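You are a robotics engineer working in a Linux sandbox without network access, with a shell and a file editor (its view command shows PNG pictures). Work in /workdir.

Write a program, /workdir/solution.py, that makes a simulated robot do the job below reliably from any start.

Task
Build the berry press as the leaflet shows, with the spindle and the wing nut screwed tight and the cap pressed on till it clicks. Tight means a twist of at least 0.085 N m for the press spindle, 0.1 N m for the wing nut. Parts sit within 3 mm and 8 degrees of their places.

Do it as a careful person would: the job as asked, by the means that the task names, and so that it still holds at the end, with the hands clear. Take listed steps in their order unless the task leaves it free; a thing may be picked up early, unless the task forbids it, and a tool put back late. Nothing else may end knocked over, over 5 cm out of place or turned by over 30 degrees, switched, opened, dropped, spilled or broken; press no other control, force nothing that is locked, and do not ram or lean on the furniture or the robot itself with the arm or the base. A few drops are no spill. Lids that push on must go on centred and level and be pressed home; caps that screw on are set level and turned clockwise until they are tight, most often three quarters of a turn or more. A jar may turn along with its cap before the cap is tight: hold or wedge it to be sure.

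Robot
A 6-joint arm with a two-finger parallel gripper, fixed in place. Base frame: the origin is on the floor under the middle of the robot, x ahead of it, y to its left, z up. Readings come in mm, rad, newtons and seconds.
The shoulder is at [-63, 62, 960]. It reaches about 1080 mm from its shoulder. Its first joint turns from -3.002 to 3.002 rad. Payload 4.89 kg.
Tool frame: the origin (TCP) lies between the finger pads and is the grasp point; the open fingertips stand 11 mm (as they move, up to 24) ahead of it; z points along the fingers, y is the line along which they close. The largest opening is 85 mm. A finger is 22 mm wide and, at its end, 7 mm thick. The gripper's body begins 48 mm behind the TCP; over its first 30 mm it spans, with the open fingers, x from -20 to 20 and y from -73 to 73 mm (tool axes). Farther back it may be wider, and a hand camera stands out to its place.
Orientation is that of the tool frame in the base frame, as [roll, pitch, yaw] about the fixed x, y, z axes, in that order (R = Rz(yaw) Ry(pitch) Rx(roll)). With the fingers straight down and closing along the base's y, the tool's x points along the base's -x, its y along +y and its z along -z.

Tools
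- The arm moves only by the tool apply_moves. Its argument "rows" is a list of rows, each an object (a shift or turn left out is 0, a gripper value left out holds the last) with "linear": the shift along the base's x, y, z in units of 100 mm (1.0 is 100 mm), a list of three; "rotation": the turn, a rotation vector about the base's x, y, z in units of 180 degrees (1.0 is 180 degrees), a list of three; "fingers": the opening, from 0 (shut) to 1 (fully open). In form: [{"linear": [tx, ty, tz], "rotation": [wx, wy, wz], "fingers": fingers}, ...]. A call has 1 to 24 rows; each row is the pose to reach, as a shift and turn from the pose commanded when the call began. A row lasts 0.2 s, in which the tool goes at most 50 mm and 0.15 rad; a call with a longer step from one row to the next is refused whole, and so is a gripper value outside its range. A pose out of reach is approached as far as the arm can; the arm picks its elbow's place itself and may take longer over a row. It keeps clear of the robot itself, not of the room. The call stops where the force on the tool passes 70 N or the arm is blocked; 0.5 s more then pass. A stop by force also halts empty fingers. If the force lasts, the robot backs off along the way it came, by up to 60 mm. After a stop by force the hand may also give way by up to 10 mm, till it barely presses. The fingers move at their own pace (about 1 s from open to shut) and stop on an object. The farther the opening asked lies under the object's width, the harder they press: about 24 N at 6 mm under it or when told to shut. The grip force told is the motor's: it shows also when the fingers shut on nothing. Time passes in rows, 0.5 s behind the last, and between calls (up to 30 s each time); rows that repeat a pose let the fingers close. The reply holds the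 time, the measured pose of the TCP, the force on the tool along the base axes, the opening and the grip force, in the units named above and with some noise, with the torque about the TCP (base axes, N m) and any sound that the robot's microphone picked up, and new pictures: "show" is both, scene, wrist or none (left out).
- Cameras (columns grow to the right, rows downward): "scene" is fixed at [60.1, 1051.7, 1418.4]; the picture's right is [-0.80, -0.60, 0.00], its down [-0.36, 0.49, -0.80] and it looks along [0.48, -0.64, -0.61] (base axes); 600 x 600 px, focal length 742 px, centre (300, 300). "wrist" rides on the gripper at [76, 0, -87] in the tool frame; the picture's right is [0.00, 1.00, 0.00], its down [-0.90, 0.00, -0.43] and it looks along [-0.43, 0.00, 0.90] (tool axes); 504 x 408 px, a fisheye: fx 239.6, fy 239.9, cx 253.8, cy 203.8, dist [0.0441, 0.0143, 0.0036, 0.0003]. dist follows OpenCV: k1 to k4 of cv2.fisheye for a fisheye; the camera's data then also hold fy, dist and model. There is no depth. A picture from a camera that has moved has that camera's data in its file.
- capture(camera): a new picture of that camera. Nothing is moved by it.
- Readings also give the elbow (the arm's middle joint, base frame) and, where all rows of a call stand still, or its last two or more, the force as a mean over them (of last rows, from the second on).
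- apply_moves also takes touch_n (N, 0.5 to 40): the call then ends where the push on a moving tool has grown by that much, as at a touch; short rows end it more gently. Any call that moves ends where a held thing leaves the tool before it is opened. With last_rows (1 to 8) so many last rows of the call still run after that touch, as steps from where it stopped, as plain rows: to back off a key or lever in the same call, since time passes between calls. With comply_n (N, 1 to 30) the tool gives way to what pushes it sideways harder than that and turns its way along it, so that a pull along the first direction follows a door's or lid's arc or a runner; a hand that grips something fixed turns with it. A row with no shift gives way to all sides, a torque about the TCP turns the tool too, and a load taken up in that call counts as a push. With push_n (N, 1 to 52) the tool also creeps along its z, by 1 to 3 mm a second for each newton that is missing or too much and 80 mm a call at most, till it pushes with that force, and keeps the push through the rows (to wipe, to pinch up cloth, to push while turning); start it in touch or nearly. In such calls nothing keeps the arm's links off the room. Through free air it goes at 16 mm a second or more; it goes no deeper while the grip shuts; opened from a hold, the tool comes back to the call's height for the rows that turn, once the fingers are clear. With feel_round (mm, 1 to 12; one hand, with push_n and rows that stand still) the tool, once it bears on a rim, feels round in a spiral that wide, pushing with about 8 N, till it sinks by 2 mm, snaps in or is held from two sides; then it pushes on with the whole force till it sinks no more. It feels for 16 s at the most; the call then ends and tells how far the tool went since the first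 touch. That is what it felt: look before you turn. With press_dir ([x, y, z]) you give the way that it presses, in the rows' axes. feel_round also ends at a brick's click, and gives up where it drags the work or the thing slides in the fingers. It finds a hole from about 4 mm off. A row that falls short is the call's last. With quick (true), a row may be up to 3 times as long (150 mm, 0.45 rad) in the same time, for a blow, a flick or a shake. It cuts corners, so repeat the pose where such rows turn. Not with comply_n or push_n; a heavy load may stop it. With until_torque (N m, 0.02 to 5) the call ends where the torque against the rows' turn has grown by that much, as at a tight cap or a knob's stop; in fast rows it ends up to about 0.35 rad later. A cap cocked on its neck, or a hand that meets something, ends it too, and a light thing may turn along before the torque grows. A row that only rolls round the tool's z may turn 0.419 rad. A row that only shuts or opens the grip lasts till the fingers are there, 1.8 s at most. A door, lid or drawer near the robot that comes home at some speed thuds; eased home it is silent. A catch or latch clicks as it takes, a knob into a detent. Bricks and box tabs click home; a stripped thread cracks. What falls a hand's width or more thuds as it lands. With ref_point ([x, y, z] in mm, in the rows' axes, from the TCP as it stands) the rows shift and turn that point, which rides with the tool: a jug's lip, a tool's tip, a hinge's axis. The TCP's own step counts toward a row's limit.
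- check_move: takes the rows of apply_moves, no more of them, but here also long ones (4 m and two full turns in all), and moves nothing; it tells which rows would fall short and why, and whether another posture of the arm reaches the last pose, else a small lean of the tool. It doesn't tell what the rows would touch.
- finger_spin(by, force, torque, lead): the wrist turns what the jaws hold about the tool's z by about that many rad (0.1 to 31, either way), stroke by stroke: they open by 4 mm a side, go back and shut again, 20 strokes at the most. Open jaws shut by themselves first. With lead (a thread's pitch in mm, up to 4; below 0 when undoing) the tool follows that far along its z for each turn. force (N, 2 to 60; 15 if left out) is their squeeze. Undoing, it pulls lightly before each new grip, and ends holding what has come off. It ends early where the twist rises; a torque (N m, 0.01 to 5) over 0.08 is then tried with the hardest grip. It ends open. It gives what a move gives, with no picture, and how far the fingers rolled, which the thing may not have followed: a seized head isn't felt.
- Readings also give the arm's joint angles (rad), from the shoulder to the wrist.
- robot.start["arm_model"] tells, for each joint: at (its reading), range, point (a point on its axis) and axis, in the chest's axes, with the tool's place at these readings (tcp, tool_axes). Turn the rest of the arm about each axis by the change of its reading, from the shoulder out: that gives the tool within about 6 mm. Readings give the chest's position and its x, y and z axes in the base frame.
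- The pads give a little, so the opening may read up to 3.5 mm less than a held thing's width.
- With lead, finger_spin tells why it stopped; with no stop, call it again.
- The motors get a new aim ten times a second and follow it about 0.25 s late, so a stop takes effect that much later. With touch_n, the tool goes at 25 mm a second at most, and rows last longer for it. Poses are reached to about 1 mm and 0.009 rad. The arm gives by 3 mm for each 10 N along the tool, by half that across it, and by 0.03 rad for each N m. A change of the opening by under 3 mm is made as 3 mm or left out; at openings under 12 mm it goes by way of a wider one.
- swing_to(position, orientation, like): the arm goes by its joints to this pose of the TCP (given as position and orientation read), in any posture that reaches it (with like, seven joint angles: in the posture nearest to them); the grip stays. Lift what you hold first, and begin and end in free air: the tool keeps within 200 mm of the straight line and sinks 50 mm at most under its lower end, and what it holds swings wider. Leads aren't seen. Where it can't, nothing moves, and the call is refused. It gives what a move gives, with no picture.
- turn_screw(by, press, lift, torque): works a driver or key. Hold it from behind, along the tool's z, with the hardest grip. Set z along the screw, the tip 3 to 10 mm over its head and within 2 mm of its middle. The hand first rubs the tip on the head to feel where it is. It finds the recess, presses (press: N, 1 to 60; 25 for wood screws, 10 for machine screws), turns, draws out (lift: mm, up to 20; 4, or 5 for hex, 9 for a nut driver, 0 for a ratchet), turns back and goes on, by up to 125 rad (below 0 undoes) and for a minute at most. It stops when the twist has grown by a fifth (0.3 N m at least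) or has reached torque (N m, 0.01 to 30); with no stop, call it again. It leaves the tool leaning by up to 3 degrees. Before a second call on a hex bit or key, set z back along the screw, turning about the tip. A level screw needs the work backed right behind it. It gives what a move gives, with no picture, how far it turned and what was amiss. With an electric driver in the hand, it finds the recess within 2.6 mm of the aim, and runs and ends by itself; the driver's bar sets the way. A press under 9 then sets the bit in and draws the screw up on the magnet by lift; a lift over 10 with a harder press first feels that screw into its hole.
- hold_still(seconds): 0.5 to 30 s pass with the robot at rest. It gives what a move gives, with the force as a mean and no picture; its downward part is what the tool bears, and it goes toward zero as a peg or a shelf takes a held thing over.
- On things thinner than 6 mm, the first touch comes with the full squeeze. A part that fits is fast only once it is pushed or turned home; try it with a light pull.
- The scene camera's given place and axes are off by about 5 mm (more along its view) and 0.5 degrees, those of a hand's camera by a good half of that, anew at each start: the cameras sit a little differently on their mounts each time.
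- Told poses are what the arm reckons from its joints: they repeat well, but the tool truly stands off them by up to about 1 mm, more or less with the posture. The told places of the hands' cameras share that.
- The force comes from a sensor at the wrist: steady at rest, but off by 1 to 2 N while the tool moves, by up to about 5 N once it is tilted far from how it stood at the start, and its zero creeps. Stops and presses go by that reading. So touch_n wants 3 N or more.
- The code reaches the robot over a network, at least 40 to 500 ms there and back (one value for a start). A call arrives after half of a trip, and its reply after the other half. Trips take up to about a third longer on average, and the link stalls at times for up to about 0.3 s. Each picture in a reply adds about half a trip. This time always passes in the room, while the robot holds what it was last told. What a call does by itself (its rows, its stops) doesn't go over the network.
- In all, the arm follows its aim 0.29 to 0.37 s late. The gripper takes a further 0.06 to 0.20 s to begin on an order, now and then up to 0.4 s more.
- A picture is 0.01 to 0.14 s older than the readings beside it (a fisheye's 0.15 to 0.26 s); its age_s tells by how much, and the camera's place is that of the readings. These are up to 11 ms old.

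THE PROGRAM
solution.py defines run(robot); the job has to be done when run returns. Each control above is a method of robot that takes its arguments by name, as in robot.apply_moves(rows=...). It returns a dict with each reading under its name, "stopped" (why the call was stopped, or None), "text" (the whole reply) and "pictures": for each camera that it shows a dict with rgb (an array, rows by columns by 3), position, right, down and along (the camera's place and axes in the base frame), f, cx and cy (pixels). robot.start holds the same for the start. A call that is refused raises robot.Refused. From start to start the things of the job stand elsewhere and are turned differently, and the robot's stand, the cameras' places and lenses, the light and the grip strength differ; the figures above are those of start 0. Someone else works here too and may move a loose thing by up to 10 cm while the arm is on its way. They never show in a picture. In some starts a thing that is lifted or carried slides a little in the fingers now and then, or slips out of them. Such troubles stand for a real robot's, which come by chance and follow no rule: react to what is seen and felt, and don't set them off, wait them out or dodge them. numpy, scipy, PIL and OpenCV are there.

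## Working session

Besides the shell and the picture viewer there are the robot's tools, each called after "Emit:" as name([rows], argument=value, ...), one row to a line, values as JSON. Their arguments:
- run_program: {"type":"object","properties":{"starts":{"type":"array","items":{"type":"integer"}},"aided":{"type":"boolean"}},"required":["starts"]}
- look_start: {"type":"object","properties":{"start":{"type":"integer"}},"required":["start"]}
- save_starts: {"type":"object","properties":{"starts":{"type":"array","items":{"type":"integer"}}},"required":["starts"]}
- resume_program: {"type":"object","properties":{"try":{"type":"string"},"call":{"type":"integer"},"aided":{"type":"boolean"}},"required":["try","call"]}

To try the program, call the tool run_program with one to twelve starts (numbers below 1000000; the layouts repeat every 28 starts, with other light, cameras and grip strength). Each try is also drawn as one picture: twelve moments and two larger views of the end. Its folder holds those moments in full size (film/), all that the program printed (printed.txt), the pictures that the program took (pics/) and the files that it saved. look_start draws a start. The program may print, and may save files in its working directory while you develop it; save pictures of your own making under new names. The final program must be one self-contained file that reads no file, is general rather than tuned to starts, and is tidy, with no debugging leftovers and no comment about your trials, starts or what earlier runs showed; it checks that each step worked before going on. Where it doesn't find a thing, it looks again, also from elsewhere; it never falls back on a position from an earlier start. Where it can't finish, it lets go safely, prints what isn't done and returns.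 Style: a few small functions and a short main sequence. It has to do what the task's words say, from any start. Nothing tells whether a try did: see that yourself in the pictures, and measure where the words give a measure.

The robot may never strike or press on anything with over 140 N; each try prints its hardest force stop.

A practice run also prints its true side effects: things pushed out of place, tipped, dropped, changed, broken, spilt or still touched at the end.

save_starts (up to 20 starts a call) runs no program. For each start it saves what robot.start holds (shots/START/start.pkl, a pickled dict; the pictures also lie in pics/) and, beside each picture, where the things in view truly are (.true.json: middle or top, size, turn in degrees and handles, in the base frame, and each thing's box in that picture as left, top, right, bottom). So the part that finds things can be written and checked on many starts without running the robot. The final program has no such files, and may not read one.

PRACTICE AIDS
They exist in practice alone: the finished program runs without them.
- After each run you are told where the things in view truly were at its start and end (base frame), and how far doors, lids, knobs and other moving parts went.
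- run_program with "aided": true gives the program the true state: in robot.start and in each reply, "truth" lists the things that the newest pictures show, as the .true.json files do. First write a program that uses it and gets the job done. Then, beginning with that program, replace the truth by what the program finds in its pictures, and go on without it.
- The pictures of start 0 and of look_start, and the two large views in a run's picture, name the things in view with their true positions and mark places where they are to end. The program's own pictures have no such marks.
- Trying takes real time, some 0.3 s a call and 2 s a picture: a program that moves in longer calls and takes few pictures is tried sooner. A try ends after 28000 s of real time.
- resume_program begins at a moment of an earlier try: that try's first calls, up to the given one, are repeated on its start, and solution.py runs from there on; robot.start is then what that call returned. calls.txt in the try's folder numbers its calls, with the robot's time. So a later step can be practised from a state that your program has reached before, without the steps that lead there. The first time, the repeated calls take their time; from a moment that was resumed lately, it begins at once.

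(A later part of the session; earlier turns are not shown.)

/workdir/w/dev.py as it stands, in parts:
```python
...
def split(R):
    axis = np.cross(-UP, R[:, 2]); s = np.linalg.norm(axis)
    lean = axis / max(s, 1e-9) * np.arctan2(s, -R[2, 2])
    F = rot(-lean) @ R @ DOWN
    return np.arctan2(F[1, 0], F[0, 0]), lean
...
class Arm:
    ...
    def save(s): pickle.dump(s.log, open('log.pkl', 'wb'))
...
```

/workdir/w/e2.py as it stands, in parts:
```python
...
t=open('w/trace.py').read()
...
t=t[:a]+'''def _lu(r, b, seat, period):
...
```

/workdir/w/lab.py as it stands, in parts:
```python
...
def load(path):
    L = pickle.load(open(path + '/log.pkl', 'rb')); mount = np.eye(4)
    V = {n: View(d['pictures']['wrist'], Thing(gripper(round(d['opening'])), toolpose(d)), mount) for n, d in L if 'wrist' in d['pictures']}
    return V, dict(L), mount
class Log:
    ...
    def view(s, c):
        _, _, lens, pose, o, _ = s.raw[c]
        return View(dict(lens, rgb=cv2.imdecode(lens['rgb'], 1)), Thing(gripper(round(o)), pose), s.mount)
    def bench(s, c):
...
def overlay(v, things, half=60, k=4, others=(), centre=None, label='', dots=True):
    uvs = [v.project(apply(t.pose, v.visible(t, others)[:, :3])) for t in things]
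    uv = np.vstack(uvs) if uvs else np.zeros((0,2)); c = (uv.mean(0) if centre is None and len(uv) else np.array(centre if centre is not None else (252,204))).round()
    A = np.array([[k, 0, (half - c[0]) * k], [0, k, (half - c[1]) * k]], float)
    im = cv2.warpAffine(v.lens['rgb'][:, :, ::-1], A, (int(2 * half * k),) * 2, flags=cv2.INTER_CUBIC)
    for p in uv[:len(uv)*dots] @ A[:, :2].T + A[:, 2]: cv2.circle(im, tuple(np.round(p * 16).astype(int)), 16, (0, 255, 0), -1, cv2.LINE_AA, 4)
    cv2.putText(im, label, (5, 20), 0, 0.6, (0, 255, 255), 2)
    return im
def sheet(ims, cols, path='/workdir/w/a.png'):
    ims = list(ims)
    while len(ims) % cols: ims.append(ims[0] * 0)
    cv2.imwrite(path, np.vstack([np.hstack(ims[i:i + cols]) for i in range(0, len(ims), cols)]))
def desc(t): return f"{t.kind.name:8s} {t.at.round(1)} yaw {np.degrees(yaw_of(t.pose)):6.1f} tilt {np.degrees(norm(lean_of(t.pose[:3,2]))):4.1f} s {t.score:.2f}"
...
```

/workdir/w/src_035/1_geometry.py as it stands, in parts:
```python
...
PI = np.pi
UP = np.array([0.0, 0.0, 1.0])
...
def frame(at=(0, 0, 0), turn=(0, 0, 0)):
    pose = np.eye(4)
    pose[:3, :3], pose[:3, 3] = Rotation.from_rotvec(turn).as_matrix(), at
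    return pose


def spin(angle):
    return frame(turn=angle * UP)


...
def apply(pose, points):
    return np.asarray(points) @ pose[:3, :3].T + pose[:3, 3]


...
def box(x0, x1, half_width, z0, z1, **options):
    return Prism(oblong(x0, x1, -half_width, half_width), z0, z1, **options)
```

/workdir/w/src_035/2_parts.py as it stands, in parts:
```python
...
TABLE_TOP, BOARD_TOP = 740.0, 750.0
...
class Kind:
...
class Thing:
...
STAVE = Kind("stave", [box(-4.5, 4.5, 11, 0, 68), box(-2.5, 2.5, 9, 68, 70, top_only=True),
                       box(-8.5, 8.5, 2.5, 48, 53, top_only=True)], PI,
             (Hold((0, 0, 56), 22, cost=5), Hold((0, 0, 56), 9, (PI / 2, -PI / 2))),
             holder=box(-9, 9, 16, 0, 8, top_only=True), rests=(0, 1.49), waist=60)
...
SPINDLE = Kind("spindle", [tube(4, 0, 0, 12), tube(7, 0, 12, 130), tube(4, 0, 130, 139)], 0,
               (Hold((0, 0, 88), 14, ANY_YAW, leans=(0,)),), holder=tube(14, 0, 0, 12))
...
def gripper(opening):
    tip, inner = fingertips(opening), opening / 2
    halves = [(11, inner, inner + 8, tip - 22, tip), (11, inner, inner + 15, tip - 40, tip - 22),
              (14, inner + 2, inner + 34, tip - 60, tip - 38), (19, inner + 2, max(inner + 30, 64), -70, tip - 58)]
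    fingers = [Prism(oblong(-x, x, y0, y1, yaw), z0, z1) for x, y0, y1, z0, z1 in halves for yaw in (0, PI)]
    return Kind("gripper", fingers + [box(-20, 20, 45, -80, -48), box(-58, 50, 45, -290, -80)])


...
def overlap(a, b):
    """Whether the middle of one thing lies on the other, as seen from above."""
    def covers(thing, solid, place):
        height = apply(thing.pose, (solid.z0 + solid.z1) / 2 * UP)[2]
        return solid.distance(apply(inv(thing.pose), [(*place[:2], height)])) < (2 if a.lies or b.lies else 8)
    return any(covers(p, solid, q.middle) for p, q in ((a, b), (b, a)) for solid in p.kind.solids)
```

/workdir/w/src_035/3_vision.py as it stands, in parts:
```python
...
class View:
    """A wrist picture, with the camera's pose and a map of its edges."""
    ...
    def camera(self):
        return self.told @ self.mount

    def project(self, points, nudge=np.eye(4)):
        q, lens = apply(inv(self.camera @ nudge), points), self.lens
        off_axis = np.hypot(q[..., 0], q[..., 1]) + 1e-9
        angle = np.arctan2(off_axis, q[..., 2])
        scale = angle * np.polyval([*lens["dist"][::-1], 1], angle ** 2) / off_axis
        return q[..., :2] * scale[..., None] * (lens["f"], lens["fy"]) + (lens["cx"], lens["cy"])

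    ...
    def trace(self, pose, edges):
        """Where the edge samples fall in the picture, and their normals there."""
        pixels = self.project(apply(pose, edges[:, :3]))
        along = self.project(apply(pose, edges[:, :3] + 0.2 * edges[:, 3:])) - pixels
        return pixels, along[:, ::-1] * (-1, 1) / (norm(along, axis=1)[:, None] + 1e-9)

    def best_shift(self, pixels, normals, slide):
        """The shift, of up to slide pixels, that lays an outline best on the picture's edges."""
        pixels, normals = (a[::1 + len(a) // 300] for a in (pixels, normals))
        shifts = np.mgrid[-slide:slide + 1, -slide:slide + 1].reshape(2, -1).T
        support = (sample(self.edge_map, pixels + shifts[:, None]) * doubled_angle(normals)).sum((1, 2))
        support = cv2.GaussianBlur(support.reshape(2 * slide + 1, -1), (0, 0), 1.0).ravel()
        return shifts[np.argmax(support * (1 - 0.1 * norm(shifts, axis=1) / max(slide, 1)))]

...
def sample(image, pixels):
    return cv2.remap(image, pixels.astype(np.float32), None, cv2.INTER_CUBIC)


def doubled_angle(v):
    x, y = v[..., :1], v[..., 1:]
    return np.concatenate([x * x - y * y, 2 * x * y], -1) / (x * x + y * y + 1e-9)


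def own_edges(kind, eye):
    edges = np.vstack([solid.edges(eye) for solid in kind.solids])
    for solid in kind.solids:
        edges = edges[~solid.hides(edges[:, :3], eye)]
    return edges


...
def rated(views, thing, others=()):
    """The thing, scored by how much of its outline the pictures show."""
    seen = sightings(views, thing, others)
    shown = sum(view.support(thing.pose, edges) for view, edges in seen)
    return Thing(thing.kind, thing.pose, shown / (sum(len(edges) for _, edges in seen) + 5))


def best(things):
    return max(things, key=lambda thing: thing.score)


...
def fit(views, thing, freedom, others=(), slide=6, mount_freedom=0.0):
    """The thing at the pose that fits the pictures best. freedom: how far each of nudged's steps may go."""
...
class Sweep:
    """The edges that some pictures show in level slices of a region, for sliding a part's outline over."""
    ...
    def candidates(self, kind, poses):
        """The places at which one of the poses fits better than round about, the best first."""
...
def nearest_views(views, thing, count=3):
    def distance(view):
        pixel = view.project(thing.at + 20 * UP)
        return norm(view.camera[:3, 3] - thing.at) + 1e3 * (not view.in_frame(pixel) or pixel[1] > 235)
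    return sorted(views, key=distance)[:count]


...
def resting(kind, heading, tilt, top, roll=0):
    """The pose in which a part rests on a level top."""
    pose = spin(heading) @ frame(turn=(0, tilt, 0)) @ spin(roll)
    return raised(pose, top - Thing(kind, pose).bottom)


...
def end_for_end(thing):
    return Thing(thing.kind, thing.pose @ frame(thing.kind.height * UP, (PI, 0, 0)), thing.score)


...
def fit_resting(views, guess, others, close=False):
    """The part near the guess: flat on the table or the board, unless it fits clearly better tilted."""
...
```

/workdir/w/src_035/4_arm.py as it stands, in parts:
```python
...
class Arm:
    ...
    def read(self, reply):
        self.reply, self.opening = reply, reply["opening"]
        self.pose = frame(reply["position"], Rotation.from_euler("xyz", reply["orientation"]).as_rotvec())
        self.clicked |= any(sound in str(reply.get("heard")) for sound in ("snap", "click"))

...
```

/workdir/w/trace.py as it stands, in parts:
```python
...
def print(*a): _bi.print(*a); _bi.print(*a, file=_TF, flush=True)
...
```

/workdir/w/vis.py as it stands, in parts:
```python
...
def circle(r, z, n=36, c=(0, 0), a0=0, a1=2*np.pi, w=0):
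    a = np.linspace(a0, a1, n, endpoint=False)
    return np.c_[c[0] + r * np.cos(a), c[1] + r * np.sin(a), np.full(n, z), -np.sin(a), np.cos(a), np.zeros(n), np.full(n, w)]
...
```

View /workdir/w/a.png

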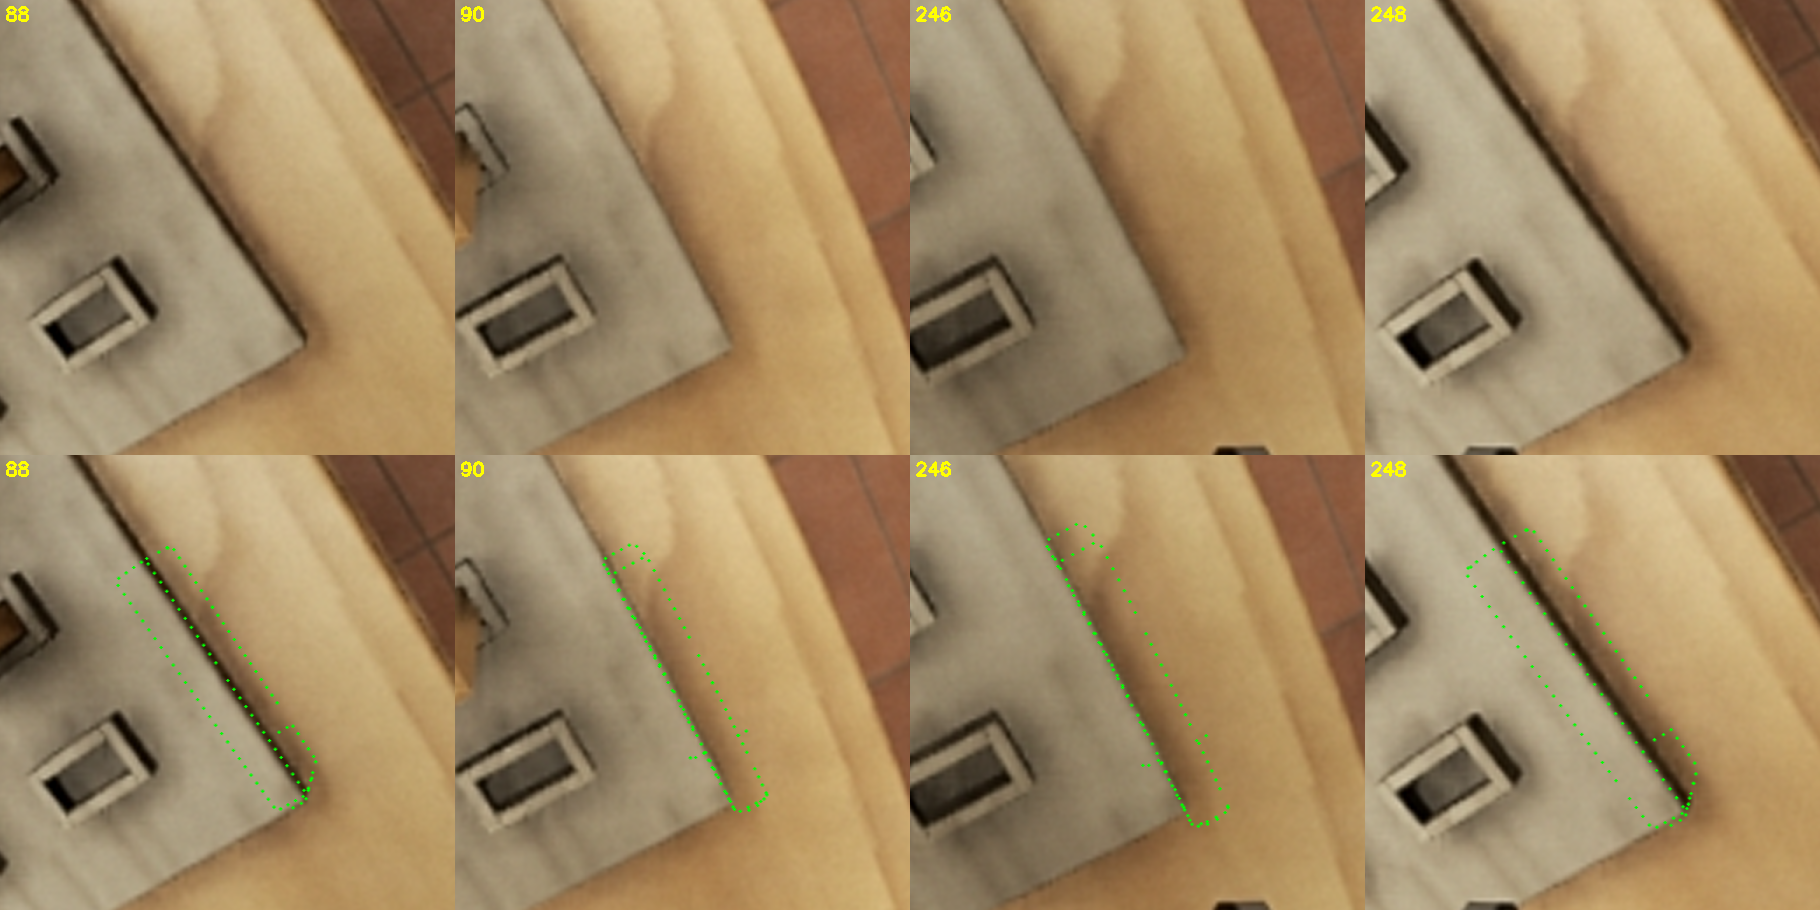

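```bash
cd /workdir/w; cat > t75.py <<'E'
# collect all close measurements of lying staves
exec(open('/workdir/w/lab.py').read())
import re
data=[]
for d in sorted(glob.glob('/workdir/runs/02[4-9]_*/log.pkl')+glob.glob('/workdir/runs/03*/log.pkl')):
    run=d.split('/')[3]; tr=open(f'/workdir/runs/{run}/trace.txt').read()
    ms=[m for m in re.findall(r'c(\d+)\] measure (True|False) stave \[([^\]]*)\] yaw (\S+) tilt (\S+) s (\S+)',tr) if float(m[4])>45 and float(m[5])>0.16]
    if not ms: continue
    L=Log(run); last=None
    for c,ok,at,yaw,tilt,s in ms:
        c=int(c); at=np.array(at.split(),float)
        if last is not None and norm(last-at)<3: continue
        last=at; ids=[i for i in L.ids if i<=c][-2:]; nxt=[i for i in L.ids if i>c]
        pose=None
        if ok=='True' and nxt:
            cand=[p for n,p in L.raw[nxt[0]][5]['loose'] if n=='stave' and norm(p[:3,3]-at)<0.3]
            pose=cand[0] if cand else None
        if pose is None: continue
        st=L.raw[ids[-1]][5]; truth=[x for x in st.get('truth') or [] if 'stave' in x['name'] and norm(Thing(STAVE,pose).middle-x['centre'])<12]
        data.append(dict(run=run,c=c,pose=pose,s=float(s),raw=[L.raw[i] for i in ids],mount=L.mount,truth=bool(truth) if st.get('truth') else None))
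        print(run,c,at,tilt,s,data[-1]['truth'])
pickle.dump(data,open('lying.pkl','wb'))
E
timeout 550 python3 t75.py
```

```text
026_start12 93 [583.6 621.7 760.9] 90.6 0.59 True
026_start12 344 [483.9 652.6 760. ] 90.1 0.46 True
026_start12 413 [544.2 692.3 767.5] 98.6 0.21 False
026_start12 448 [526.  695.  759.5] 90.9 0.52 True
026_start12 458 [583.5 621.9 759.9] 90.3 0.58 True
026_start12 472 [655.2 661.3 759.5] 89.6 0.48 True
026_start12 496 [598.6 606.1 759.6] 96.1 0.41 True
026_start12 509 [658.9 618.9 757.9] 93.8 0.54 True
026_start12 522 [595.8 625.4 754.4] 86.9 0.54 True
026_start12 536 [595.4 626.2 759.2] 93.3 0.45 True
026_start12 550 [595.9 626.7 754.3] 85.4 0.45 True
026_start12 564 [655.3 660.8 754.3] 85.4 0.40 True
026_start12 598 [483.7 653.  759.6] 89.9 0.43 True
026_start12 611 [594.9 628.4 758.9] 93.4 0.44 True
026_start12 625 [596.1 626.8 754.3] 85.4 0.45 True
026_start12 639 [596.9 626.  759.9] 96.5 0.44 True
026_start12 653 [595.6 626.5 754.4] 85.4 0.43 True
026_start12 671 [525.8 695.3 759.4] 90.4 0.45 True
026_start12 724 [595.5 626.7 754.4] 85.4 0.45 True
026_start12 738 [660.4 743.2 754.3] 85.4 0.40 True
026_start12 783 [467.5 685.1 759.1] 91.2 0.45 True
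026_start12 808 [569.3 686.5 761.7] 89.3 0.47 True
026_start12 821 [591.4 744.1 758.2] 92.4 0.39 True
026_start12 845 [661.  742.7 754.5] 85.4 0.39 True
026_start14 568 [271.5 654.5 761.3] 90.0 0.58 True
026_start14 625 [343.  523.4 760.4] 89.5 0.49 True
026_start14 701 [416.3 737.8 754.6] 85.4 0.28 True
026_start14 737 [331.3 681.2 768.1] 90.1 0.50 True
026_start14 751 [342.7 673.1 759.8] 89.7 0.47 True
026_start14 792 [269.5 706.3 745.1] 90.6 0.21 False
026_start24 63 [428.3 868.  755. ] 90.1 0.23 True
026_start27 244 [449.9 551.1 760.4] 96.9 0.47 True
026_start27 395 [445.1 529.8 755.1] 87.2 0.50 True
026_start27 470 [493.  639.4 754.6] 85.4 0.34 True
026_start27 487 [445.9 523.8 755. ] 87.1 0.53 True
026_start9 63 [430.7 900.9 774.5] 101.1 0.56 True
026_start9 191 [433.4 788.2 763.2] 91.4 0.30 False
026_start9 336 [373.9 788.2 763. ] 91.9 0.33 False
034_start173 327 [422.6 605.  769.9] 90.5 0.45 None
035_start183 90 [377.9 763.  760.6] 89.2 0.22 None
```

```bash
cd /workdir/w && cat > t76.py <<'E'
exec(open('/workdir/w/lab.py').read())
D=pickle.load(open('lying.pkl','rb')); ims=[]
def mk(r,m): return View(dict(r[2], rgb=cv2.imdecode(r[2]['rgb'], 1)), Thing(gripper(round(r[4])), r[3]), m)
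for d in D:
    if d['s']<0.36:
        v=mk(d['raw'][1],d['mount']); ims.append(overlay(v,[Thing(STAVE,d['pose'])],half=60,k=3,label=f"{d['run'][9:]}/{d['c']} {d['s']} {d['truth']}"))
sheet(ims,4)
E
python3 t76.py
```

```text
(no output)
```

View /workdir/w/a.png

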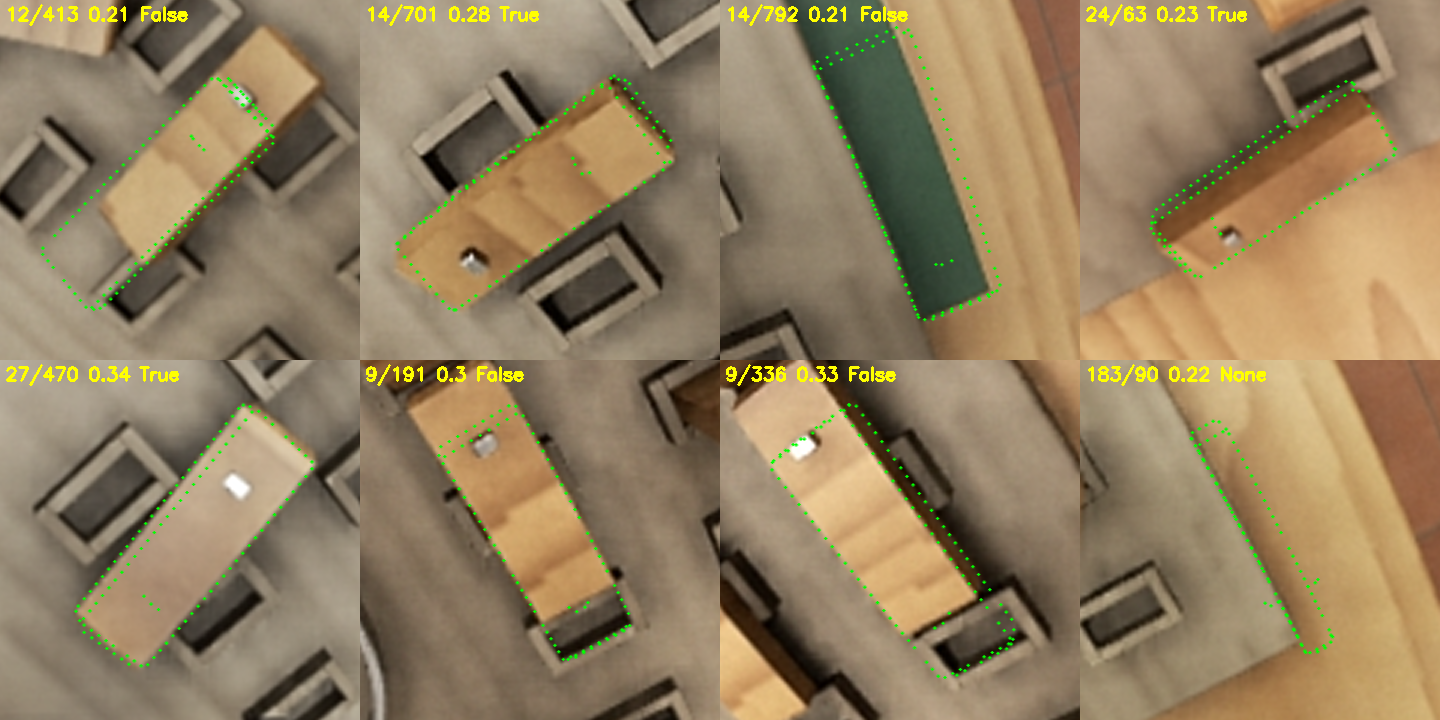

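```bash
cd /workdir/w && cp -r ../src src_035b && cat > t77.py <<'E'
exec(open('/workdir/w/lab.py').read())
L=Log('034_start178'); b=L.bench(269)
ids=[i for i in L.ids if 268<=i<=275]; V=[L.view(i) for i in ids]; print(ids)
t0=time.process_time()
sw=Sweep(V,np.array([590,343])-150,np.array([590,343])+150)
for tilt in (0.3,0.45,0.6,0.8,1.15,PI/2):
    poses=[resting(SPINDLE,h,tilt,BOARD_TOP) for h in np.arange(0,2*PI,PI/16)]
    for g in islice(sw.candidates(SPINDLE,poses),3):
        f=fit(nearest_views(V,g),g,(5,5,4,12,12,0),[b.pan],3)
        print(round(tilt,2),'sweep %.2f'%g.score,desc(f),np.degrees(f.heading).round(), overlap(f,b.pan))
print(time.process_time()-t0)
print([ (c,L.calls[c][4]['wrist_force']) for c in L.calls if 252<c<263])
E
python3 t77.py
```

```text
[269, 271, 273, 275]
0.3 sweep 0.44 spindle  [453.3 273.5 752.2] yaw  -79.0 tilt 17.9 s 0.16 -79.0 False
0.3 sweep 0.44 spindle  [437.9 270.6 752.5] yaw  -56.3 tilt 19.6 s 0.21 -56.0 False
0.3 sweep 0.40 spindle  [473.3 273.2 751.5] yaw -101.3 tilt 17.3 s 0.07 -101.0 False
0.45 sweep 0.49 spindle  [438.6 287.2 752.9] yaw  -67.8 tilt 25.3 s 0.18 -68.0 False
0.45 sweep 0.35 spindle  [454.  293.2 751.5] yaw  -90.9 tilt 25.8 s 0.16 -90.0 False
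0.45 sweep 0.34 spindle  [453.2 293.1 750.3] yaw  -78.5 tilt 25.7 s 0.17 -79.0 False
0.6 sweep 0.33 spindle  [440.  312.9 752.2] yaw  -79.4 tilt 35.4 s 0.15 -79.0 False
0.6 sweep 0.29 spindle  [501.2 302.1 751.5] yaw -124.0 tilt 34.8 s 0.02 -124.0 False
0.6 sweep 0.27 spindle  [520.2 197.5 749.9] yaw  146.1 tilt 34.7 s -0.03 146.0 False
0.8 sweep 0.32 spindle  [647.9 452.4 754.9] yaw  -89.8 tilt 46.6 s 0.03 -90.0 False
0.8 sweep 0.31 spindle  [472.5 414.2 754. ] yaw  -33.3 tilt 45.6 s 0.10 -34.0 True
0.8 sweep 0.31 spindle  [625.3 474.8 750.1] yaw  -90.6 tilt 47.0 s 0.04 -90.0 True
1.15 sweep 0.29 spindle  [673.2 215.9 749.8] yaw   92.8 tilt 67.4 s 0.05 90.0 False
1.15 sweep 0.28 spindle  [465.7 429.6 752.9] yaw  -44.3 tilt 69.1 s 0.03 -45.0 True
1.15 sweep 0.28 spindle  [659.6 442.9 749.3] yaw -119.1 tilt 66.2 s 0.04 -124.0 True
1.57 sweep 0.37 spindle  [675.7 196.5 753.6] yaw   88.5 tilt 90.0 s 0.25 90.0 False
1.57 sweep 0.36 spindle  [676.1 343.  752.3] yaw  -88.5 tilt 90.4 s 0.14 -90.0 False
1.57 sweep 0.27 spindle  [480.  378.5 755.5] yaw  -24.0 tilt 92.7 s 0.10 -22.0 True
3.17640115
[(254, [0.7, 0.3, 0.3]), (256, [0.7, -0.5, 0.3]), (258, [0.7, 0.1, 0.6]), (259, [0.6, 0.0, 0.7]), (260, [0.2, -0.4, -1.7]), (261, [0.0, -0.9, 0.4]), (262, [0.2, -0.6, 0.3])]
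```

```bash
cd /workdir/w && cat > t78.py <<'E'
exec(open('/workdir/w/lab.py').read())
D=pickle.load(open('lying.pkl','rb'))
def mk(r,m): return View(dict(r[2], rgb=cv2.imdecode(r[2]['rgb'], 1)), Thing(gripper(round(r[4])), r[3]), m)
STUDS=Kind('studs',[box(4.5,8.5,2.5,48,53),box(-8.5,-4.5,2.5,48,53)])
def marks(V,t): return [round(float(rated(V,Thing(STUDS,w.pose),[w]).score),2) for w in (t,end_for_end(t))]
for d in D:
    V=[mk(r,d['mount']) for r in d['raw']]; g=Thing(STAVE,d['pose'])
    f0=fit_resting(V,g,[],close=True)
    g2=best(fit(V,Thing(STAVE,g.pose@frame(a*UP)),(5,5,4,12,12,8),[],8) for a in (-16,-8,0,8,16))
    f1=fit_resting(V,g2,[],close=True)
    print(d['run'][9:],d['c'],d['s'],'now %.2f'%f0.score,'shifted %.2f'%f1.score,'moved %.0f'%norm(f1.middle-g.middle),'ends',marks(V,f1))
E
timeout 550 python3 t78.py
```

```text
12 93 0.59 now 0.59 shifted 0.59 moved 0 ends [0.05, -0.33]
12 344 0.46 now 0.41 shifted 0.41 moved 2 ends [-0.2, 0.02]
12 413 0.21 now 0.17 shifted 0.53 moved 17 ends [-0.0, -0.06]
12 448 0.52 now 0.52 shifted 0.52 moved 2 ends [-0.0, -0.06]
12 458 0.58 now 0.58 shifted 0.58 moved 0 ends [-0.07, -0.31]
12 472 0.48 now 0.48 shifted 0.48 moved 0 ends [0.11, -0.2]
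12 496 0.41 now 0.35 shifted 0.41 moved 0 ends [-0.02, -0.04]
12 509 0.54 now 0.54 shifted 0.54 moved 0 ends [-0.02, -0.08]
12 522 0.54 now 0.53 shifted 0.54 moved 0 ends [0.12, -0.01]
12 536 0.45 now 0.45 shifted 0.45 moved 2 ends [-0.01, -0.0]
12 550 0.45 now 0.45 shifted 0.44 moved 0 ends [0.12, -0.02]
12 564 0.4 now 0.40 shifted 0.40 moved 0 ends [0.1, -0.02]
12 598 0.43 now 0.45 shifted 0.45 moved 1 ends [0.04, -0.18]
12 611 0.44 now 0.44 shifted 0.45 moved 2 ends [-0.18, 0.03]
12 625 0.45 now 0.45 shifted 0.45 moved 0 ends [0.1, -0.35]
12 639 0.44 now 0.45 shifted 0.45 moved 1 ends [-0.14, 0.1]
12 653 0.43 now 0.43 shifted 0.43 moved 0 ends [0.04, -0.3]
12 671 0.45 now 0.47 shifted 0.47 moved 0 ends [0.18, -0.01]
12 724 0.45 now 0.46 shifted 0.46 moved 0 ends [0.07, -0.31]
12 738 0.4 now 0.40 shifted 0.40 moved 0 ends [0.06, -0.12]
12 783 0.45 now 0.52 shifted 0.52 moved 2 ends [0.19, -0.0]
12 808 0.47 now 0.48 shifted 0.48 moved 0 ends [0.05, 0.0]
12 821 0.39 now 0.39 shifted 0.39 moved 1 ends [0.05, -0.0]
12 845 0.39 now 0.39 shifted 0.39 moved 0 ends [0.08, -0.01]
14 568 0.58 now 0.58 shifted 0.58 moved 0 ends [-0.05, -0.25]
14 625 0.49 now 0.49 shifted 0.49 moved 0 ends [0.16, -0.13]
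14 701 0.28 now 0.46 shifted 0.47 moved 1 ends [-0.0, -0.07]
14 737 0.5 now 0.51 shifted 0.50 moved 0 ends [-0.05, -0.12]
14 751 0.47 now 0.46 shifted 0.47 moved 0 ends [0.17, -0.3]
14 792 0.21 now 0.26 shifted 0.26 moved 3 ends [-0.08, -0.1]
24 63 0.23 now 0.42 shifted 0.42 moved 3 ends [0.06, 0.0]
27 244 0.47 now 0.41 shifted 0.47 moved 0 ends [-0.0, 0.0]
27 395 0.5 now 0.50 shifted 0.50 moved 0 ends [0.1, -0.01]
27 470 0.34 now 0.55 shifted 0.55 moved 2 ends [0.1, -0.01]
27 487 0.53 now 0.52 shifted 0.53 moved 0 ends [0.08, -0.01]
9 63 0.56 now 0.50 shifted 0.50 moved 0 ends [0.1, 0.0]
9 191 0.3 now 0.32 shifted 0.58 moved 14 ends [-0.15, -0.01]
9 336 0.33 now 0.33 shifted 0.57 moved 15 ends [-0.1, 0.01]
173 327 0.45 now 0.45 shifted 0.45 moved 0 ends [-0.21, -0.11]
183 90 0.22 now 0.23 shifted 0.23 moved 0 ends [-0.19, -0.14]
```

```bash
cd /workdir/w && cat > t79.py <<'E'
exec(open('/workdir/w/lab.py').read())
L=Log('034_start178'); b=L.bench(269)
V=[L.view(i) for i in (269,271,273,275)]; t0=time.process_time()
poses=[b.pan.pose@spin(turn)@frame((65,0,92))@spin(skew)@frame(turn=(0,-lean,0))@frame(-92/np.cos(lean)*UP)
  for turn,skew,lean in product(np.arange(0,2*PI,0.14),(-0.5,-0.25,0,0.25,0.5),np.arange(0.3,0.9,0.13))]
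print(len(poses))
def quick(t):
    s=0
    for v in V2:
        e=own_edges(SPINDLE,apply(inv(t.pose),v.camera[:3,3]))[::2]
        px,n=v.trace(t.pose,e); px+=v.best_shift(px,n,5)
        s+=(sample(v.edge_map,px[None])[0]*doubled_angle(n)).sum(1).mean()
    return s
V2=nearest_views(V,b.pan)
sc=[quick(Thing(SPINDLE,p)) for p in poses]; print(time.process_time()-t0)
fs=[]
for i in np.argsort(sc)[::-1][:14]:
    f=fit(V2,Thing(SPINDLE,poses[i]),(5,5,4,12,12,0),[b.pan],6); fs.append(f); print('%.2f'%sc[i],desc(f),np.degrees(f.heading).round())
f=best(fs); np.save('sp.npy',f.pose)
sheet([overlay(v,[f],half=70,k=3,others=[b.pan],dots=d) for d in (0,1) for v in V],4)
E
timeout 550 python3 t79.py
```

```text
1125
3.098726461
0.96 spindle  [596.2 325.2 748.6] yaw  -53.6 tilt 23.3 s 0.30 -54.0
0.76 spindle  [596.2 325.3 748.5] yaw  -53.6 tilt 23.2 s 0.30 -54.0
0.75 spindle  [646.6 388.9 756. ] yaw  -18.1 tilt 16.1 s 0.01 -18.0
0.73 spindle  [658.9 422.7 742.4] yaw   -1.9 tilt 18.3 s 0.03 -2.0
0.69 spindle  [656.  427.6 750.6] yaw   12.2 tilt 17.7 s 0.01 12.0
0.65 spindle  [559.1 538.5 742.2] yaw  100.6 tilt 30.4 s 0.02 101.0
0.64 spindle  [665.6 405.6 742.6] yaw   -9.9 tilt 18.9 s 0.04 -10.0
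0.63 spindle  [657.3 417.6 744.2] yaw  -16.1 tilt 18.0 s 0.03 -16.0
0.63 spindle  [648.6 393.8 754.6] yaw   -3.6 tilt 16.3 s -0.02 -4.0
0.61 spindle  [666.4 424.7 743.4] yaw   18.5 tilt 20.6 s -0.01 19.0
0.61 spindle  [665.9 408.7 742.8] yaw    4.4 tilt 19.0 s 0.01 4.0
0.61 spindle  [657.9 425.2 745.4] yaw  -14.6 tilt 19.2 s 0.03 -15.0
0.61 spindle  [538.3 550.5 731.6] yaw  107.7 tilt 32.7 s 0.02 109.0
0.61 spindle  [658.3 432.7 743.5] yaw    6.0 tilt 18.4 s 0.03 6.0
```

View /workdir/w/a.png

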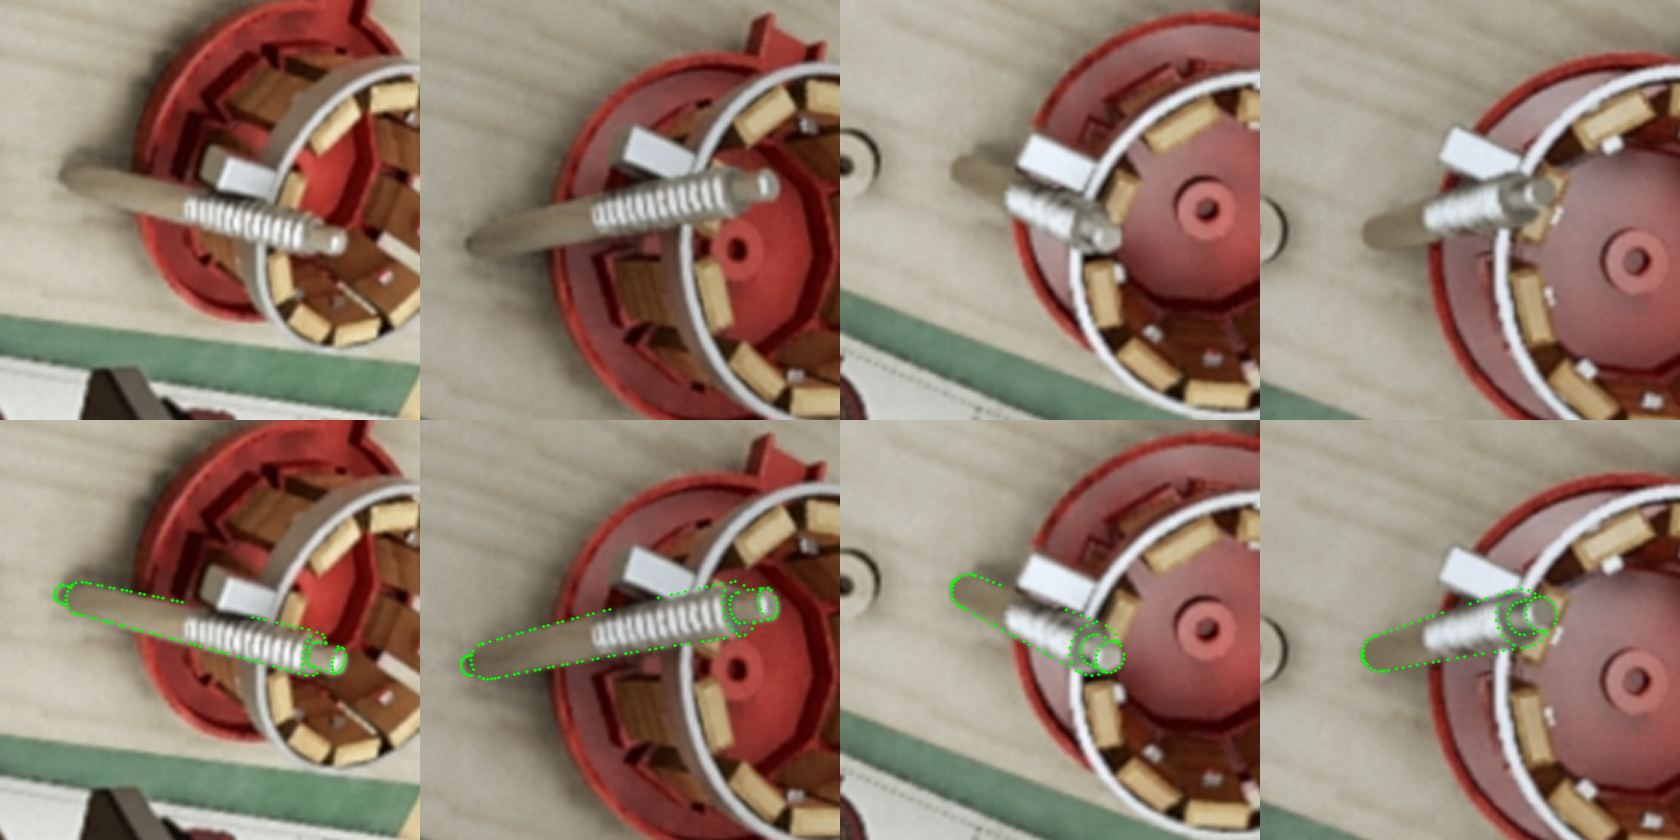

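```bash
cd /workdir/w && cat > t80.py <<'E'
exec(open('/workdir/w/lab.py').read())
D=pickle.load(open('lying.pkl','rb'))
def mk(r,m): return View(dict(r[2], rgb=cv2.imdecode(r[2]['rgb'], 1)), Thing(gripper(round(r[4])), r[3]), m)
def contrast(views,way,x,z0,z1):
    lines=np.linspace([(-x,0,z0),(x,0,z0)],[(-x,0,z1),(x,0,z1)],40)
    return sum((np.diff(sample(v.image,v.project(apply(way.pose,lines))),axis=0)**2).sum() for v in views)
ims=[]
for d in D:
    V=[mk(r,d['mount']) for r in d['raw']]; g=Thing(STAVE,d['pose'])
    g2=best(fit(V,Thing(STAVE,g.pose@frame(a*UP)),(5,5,4,12,12,8),[],8) for a in (-16,-8,0,8,16))
    f=fit_resting(V,g2,[],close=True)
    if f.score<0.33: continue
    c=[contrast(V,w,7,44,57) for w in (f,end_for_end(f))]; w=f if c[0]>c[1] else end_for_end(f)
    v=V[1]; cen=v.project(w.middle); im=overlay(v,[],half=55,k=1.8,centre=cen,label=f"{max(c)/min(c):.1f}"+'*'*(w is not f))
    for x in (-7,7):
        p=(v.project(apply(w.pose,[x,0,50.5]))-cen.round()+55)*1.8; cv2.circle(im,tuple(p.round().astype(int)),12,(0,255,0),1)
    ims.append(im)
sheet(ims,8)
L=Log('034_start178'); s=Thing(SPINDLE,np.load('sp.npy'))
for c in (269,271,273,275): print([round(contrast([L.view(c)],w,0,82,128)) for w in (s,end_for_end(s))])
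E
timeout 550 python3 t80.py
```

```text
[64985, 180]
[90486, 188]
[14233, 28]
[17730, 53]
```

View /workdir/w/a.png

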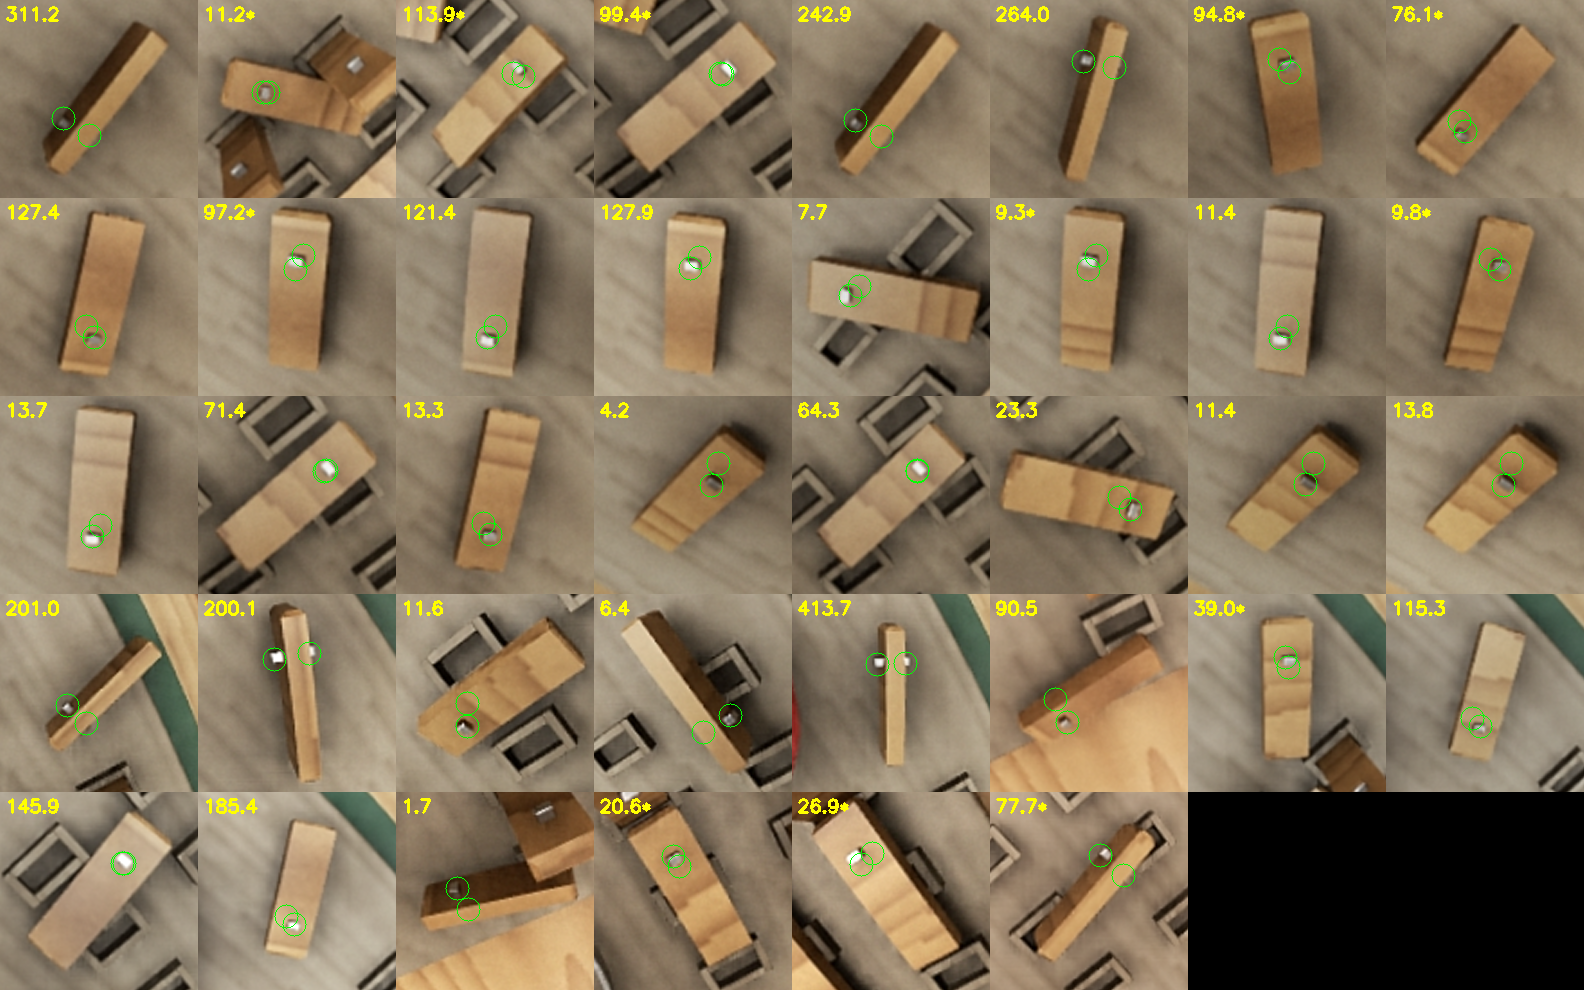

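```bash
cd /workdir/w; awk '/c(32[0-9]|3[3-9][0-9])\]/' ../runs/034_start173/trace.txt | grep -v "stayed\|call" | cut -c1-140 | head -16; cat > t81.py <<'E'
exec(open('/workdir/w/lab.py').read())
import re
L=Log('034_start173'); tr=open('/workdir/runs/034_start173/trace.txt').read()
cs=[int(c) for c in re.findall(r'c(\d+)\]   SITS stave True',tr)]; c=cs[-1]; ids=[i for i in L.ids if i<=c][-2:]+[i for i in L.ids if i>c][3:4]
print(cs,ids); b=L.bench(ids[-1]); ims=[]
seat=L.raw[ids[-1]][5]['built'][9][1]; s=Thing(STAVE,b.pan.pose@seat)
for i in ids[:2]:
    v=L.view(i); cen=v.project(b.pan.at+60*UP); im=overlay(v,[],half=110,k=3.5,centre=cen,label=str(i))
    p=(v.project(apply(s.pose,[0,0,70]))-cen.round()+110)*3.5; cv2.circle(im,tuple(p.round().astype(int)),8,(0,255,0),2); ims.append(im)
sheet(ims,2)
E
python3 t81.py
```

```text
[ 718.3 c327] measure True stave [422.6 605.  769.9] yaw 100.5 tilt 90.5 s 0.45 d[-1.4 -1.2 68.9] r[-179.7   -7.3   -0.3] [0.41, 0.46]
[ 718.3 c327]   grip w 9 yaw 10 lean 40 gap 3.4 | yaw -1 lean 50 gap 10.0 | cost 20 0 22
[ 727.0 c330]   feel 0.6  [-0.   0.2] F [-0.6, 0.3, -0.3] o 22.7
[ 737.9 c334]   feel 10.6 touch [-0.8 -0.4] F [0.0, -1.8, -0.3] o 8.8
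[ 741.8 c336]   feel 10.0 touch [0.5 0.6] F [-0.1, -2.8, -1.8] o 9.1
[ 770.5 c343] measure True stave [486.2 572.  750. ] yaw 91.0 tilt 0.0 s 0.27 d[-0.7  0.4  1.5] r[-0.1 -0.5 -0.5] [0.25, 0.2]
[ 770.5 c343]   grip w 9 yaw -179 lean 0 gap 10.0 | yaw 41 lean 0 gap 5.9 | cost 0 2 0
[ 782.0 c347]   feel 0.2  [ 0.5 -0.1] F [-0.4, -0.3, 0.0] o 23.2
[ 800.0 c354]   feel 16.3 touch [-0.6 -0.5] F [-1.1, -0.2, 0.2] o 8.8
[ 803.8 c356]   feel 15.8 touch [0.1 0.1] F [-0.9, -0.3, 0.2] o 8.8
[ 816.8 c363]   SITS stave True d[0.1 0.3 0.4] r[-0.2  0.1 -0.3] s 0.35
[ 822.9 c367] measure True hoop [595.8 660.9 749.9] yaw 90.7 tilt 0.0 s 0.58 d[ 0.1 -0.1 -0. ] r[ 0.   0.  -0.1] [0.59, 0.56]
[ 822.9 c367]   grip w 12 yaw -89 lean 0 gap 2.5 | yaw -13 lean 0 gap 7.1 | cost 0 2 28
[ 832.5 c370]   feel 0.0  [ 0. -0.] F [-0.5, -0.2, -0.2] o 26.4
[ 845.8 c376]   feel 2.8 touch [-0.1 -0.2] F [-0.3, -0.1, -1.3] o 12.0
[ 855.3 c382]   SITS hoop True d[ 1.1  1.  -0.6] r[-0.  -0.7 -0.7] s 0.55
[53, 73, 93, 113, 134, 154, 268, 287, 307, 363] [361, 363, 374]
```

View /workdir/w/a.png

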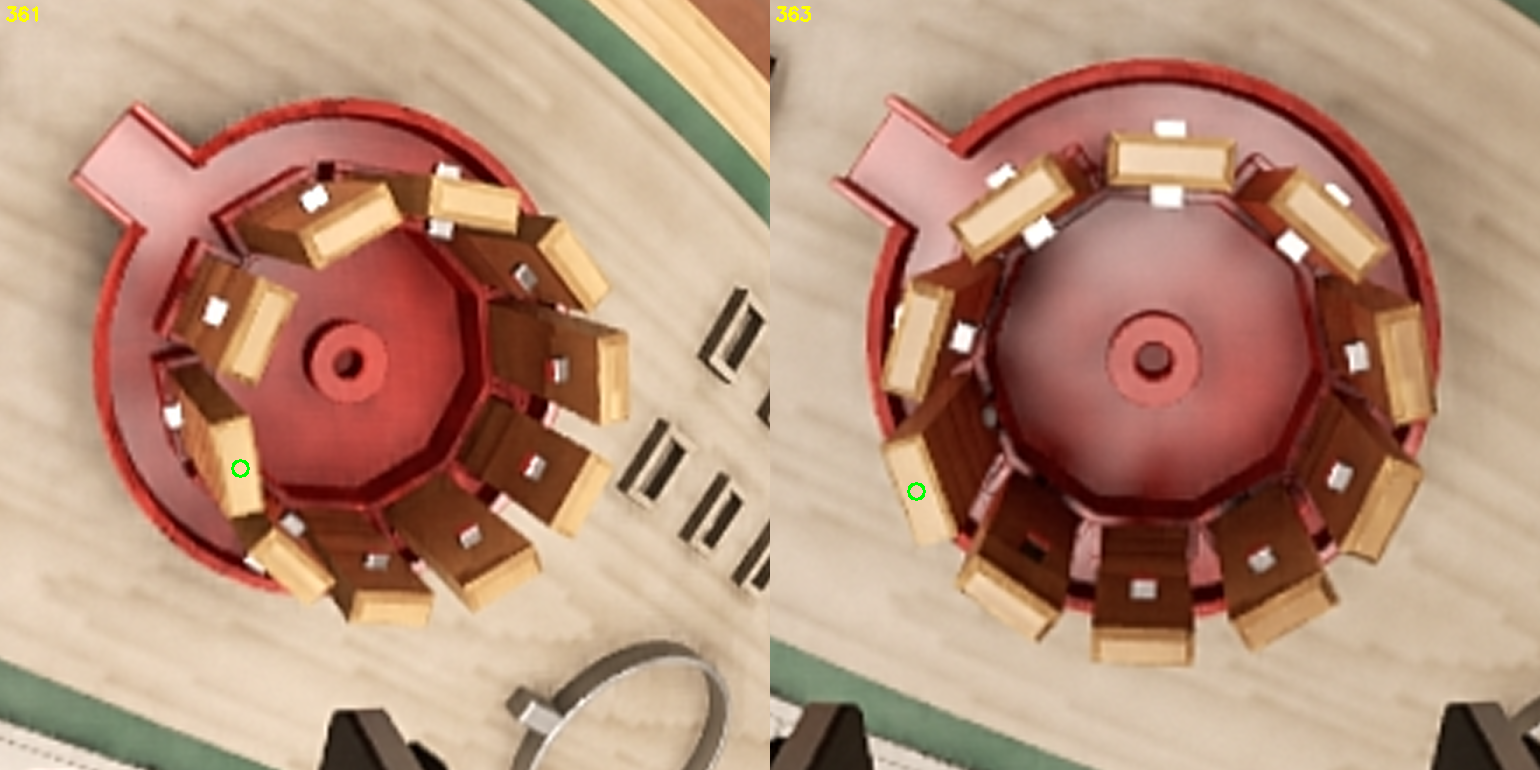

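```bash
cd /workdir/w; cat > t82.py <<'E'
# way up of every stave as it sat in the pan: contrast at the stud's place against the mirrored place
exec(open('/workdir/w/lab.py').read())
import re
def contrast(views,way,x=7,z0=44,z1=57):
    lines=np.linspace([(-x,0,z0),(x,0,z0)],[(-x,0,z1),(x,0,z1)],40)
    return sum((np.diff(sample(v.image,v.project(apply(way.pose,lines))),axis=0)**2).sum() for v in views)
allr=[]; allh=[]
for d in sorted(sum((glob.glob(f'/workdir/runs/{r}_*/log.pkl') for r in sys.argv[1:]),[])):
    run=d.split('/')[3]; tr=open(f'/workdir/runs/{run}/trace.txt').read(); L=Log(run); r=[]; h=[]
    for k,c in enumerate(int(c) for c in re.findall(r'c(\d+)\]   SITS stave True',tr)):
        ids=[i for i in L.ids if i<=c][-2:]; st=L.raw[[i for i in L.ids if i>c][0]][5]
        s=Thing(STAVE,L.raw[ids[0]][5]['pan']@st['built'][k][1]); V=[L.view(i) for i in ids]
        r.append(contrast(V,s)/contrast(V,end_for_end(s)))
    for c,at in re.findall(r'c(\d+)\] measure True stave \[([^\]]*)\] yaw \S+ tilt 0.0',tr):
        c=int(c); ids=[i for i in L.ids if i<=c][-2:]; st=L.raw[[i for i in L.ids if i>c][0]][5]; at=np.array(at.split(),float)
        p=[p for n,p in st['loose'] if n=='stave' and norm(p[:3,3]-at)<0.3]
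        if p: s=Thing(STAVE,p[0]); V=[L.view(i) for i in ids]; h.append(contrast(V,s)/contrast(V,end_for_end(s)))
    allr+=r; allh+=h
    if min(r)<1.5 or min(h)<1.5 or 'stave slipped' in tr: print(run,'slip'*('stave slipped' in tr),'pan',np.round(r,1),'holder',np.round(h,1))
print(np.percentile(allr,[0,1,5,25,50]),np.percentile(allh,[0,1,5,25,50]),len(allr))
E
timeout 570 python3 t82.py 027 034 035
```

```text
027_start122 slip pan [ 73.3   2.9   9.5  27.9  33.7  59.5 138.6  22.4   4.3   3.8] holder [ 7.2  8.7 10.8  8.3 10.8 26.9  8.7  8.2 10.3 14.5  9.2]
034_start173 slip pan [ 2.9  7.9  9.7 16.9 66.2 35.5 32.6 10.9  3.2  0.9] holder [ 4.4 11.1  6.3  5.8  5.7  6.5 10.7  7.8  6.6  0.1]
034_start175  pan [  1.4   9.9  21.5  41.6 100.   13.6  58.4  24.    4.7  69.8] holder [ 3.5  7.9  9.4 10.9 12.7 11.6  9.1 10.6 12.8 12.6]
035_start183 slip pan [ 1.6  1.8 37.2  6.2 28.5 33.  63.   2.6  3.3 81.9] holder [ 7.4  3.7  6.   4.1  4.5  5.9 11.4  5.  10.4  4.3  8.1]
[ 0.89  1.65  2.69  8.62 21.06] [0.08 2.89 3.7  6.56 9.01] 360
```

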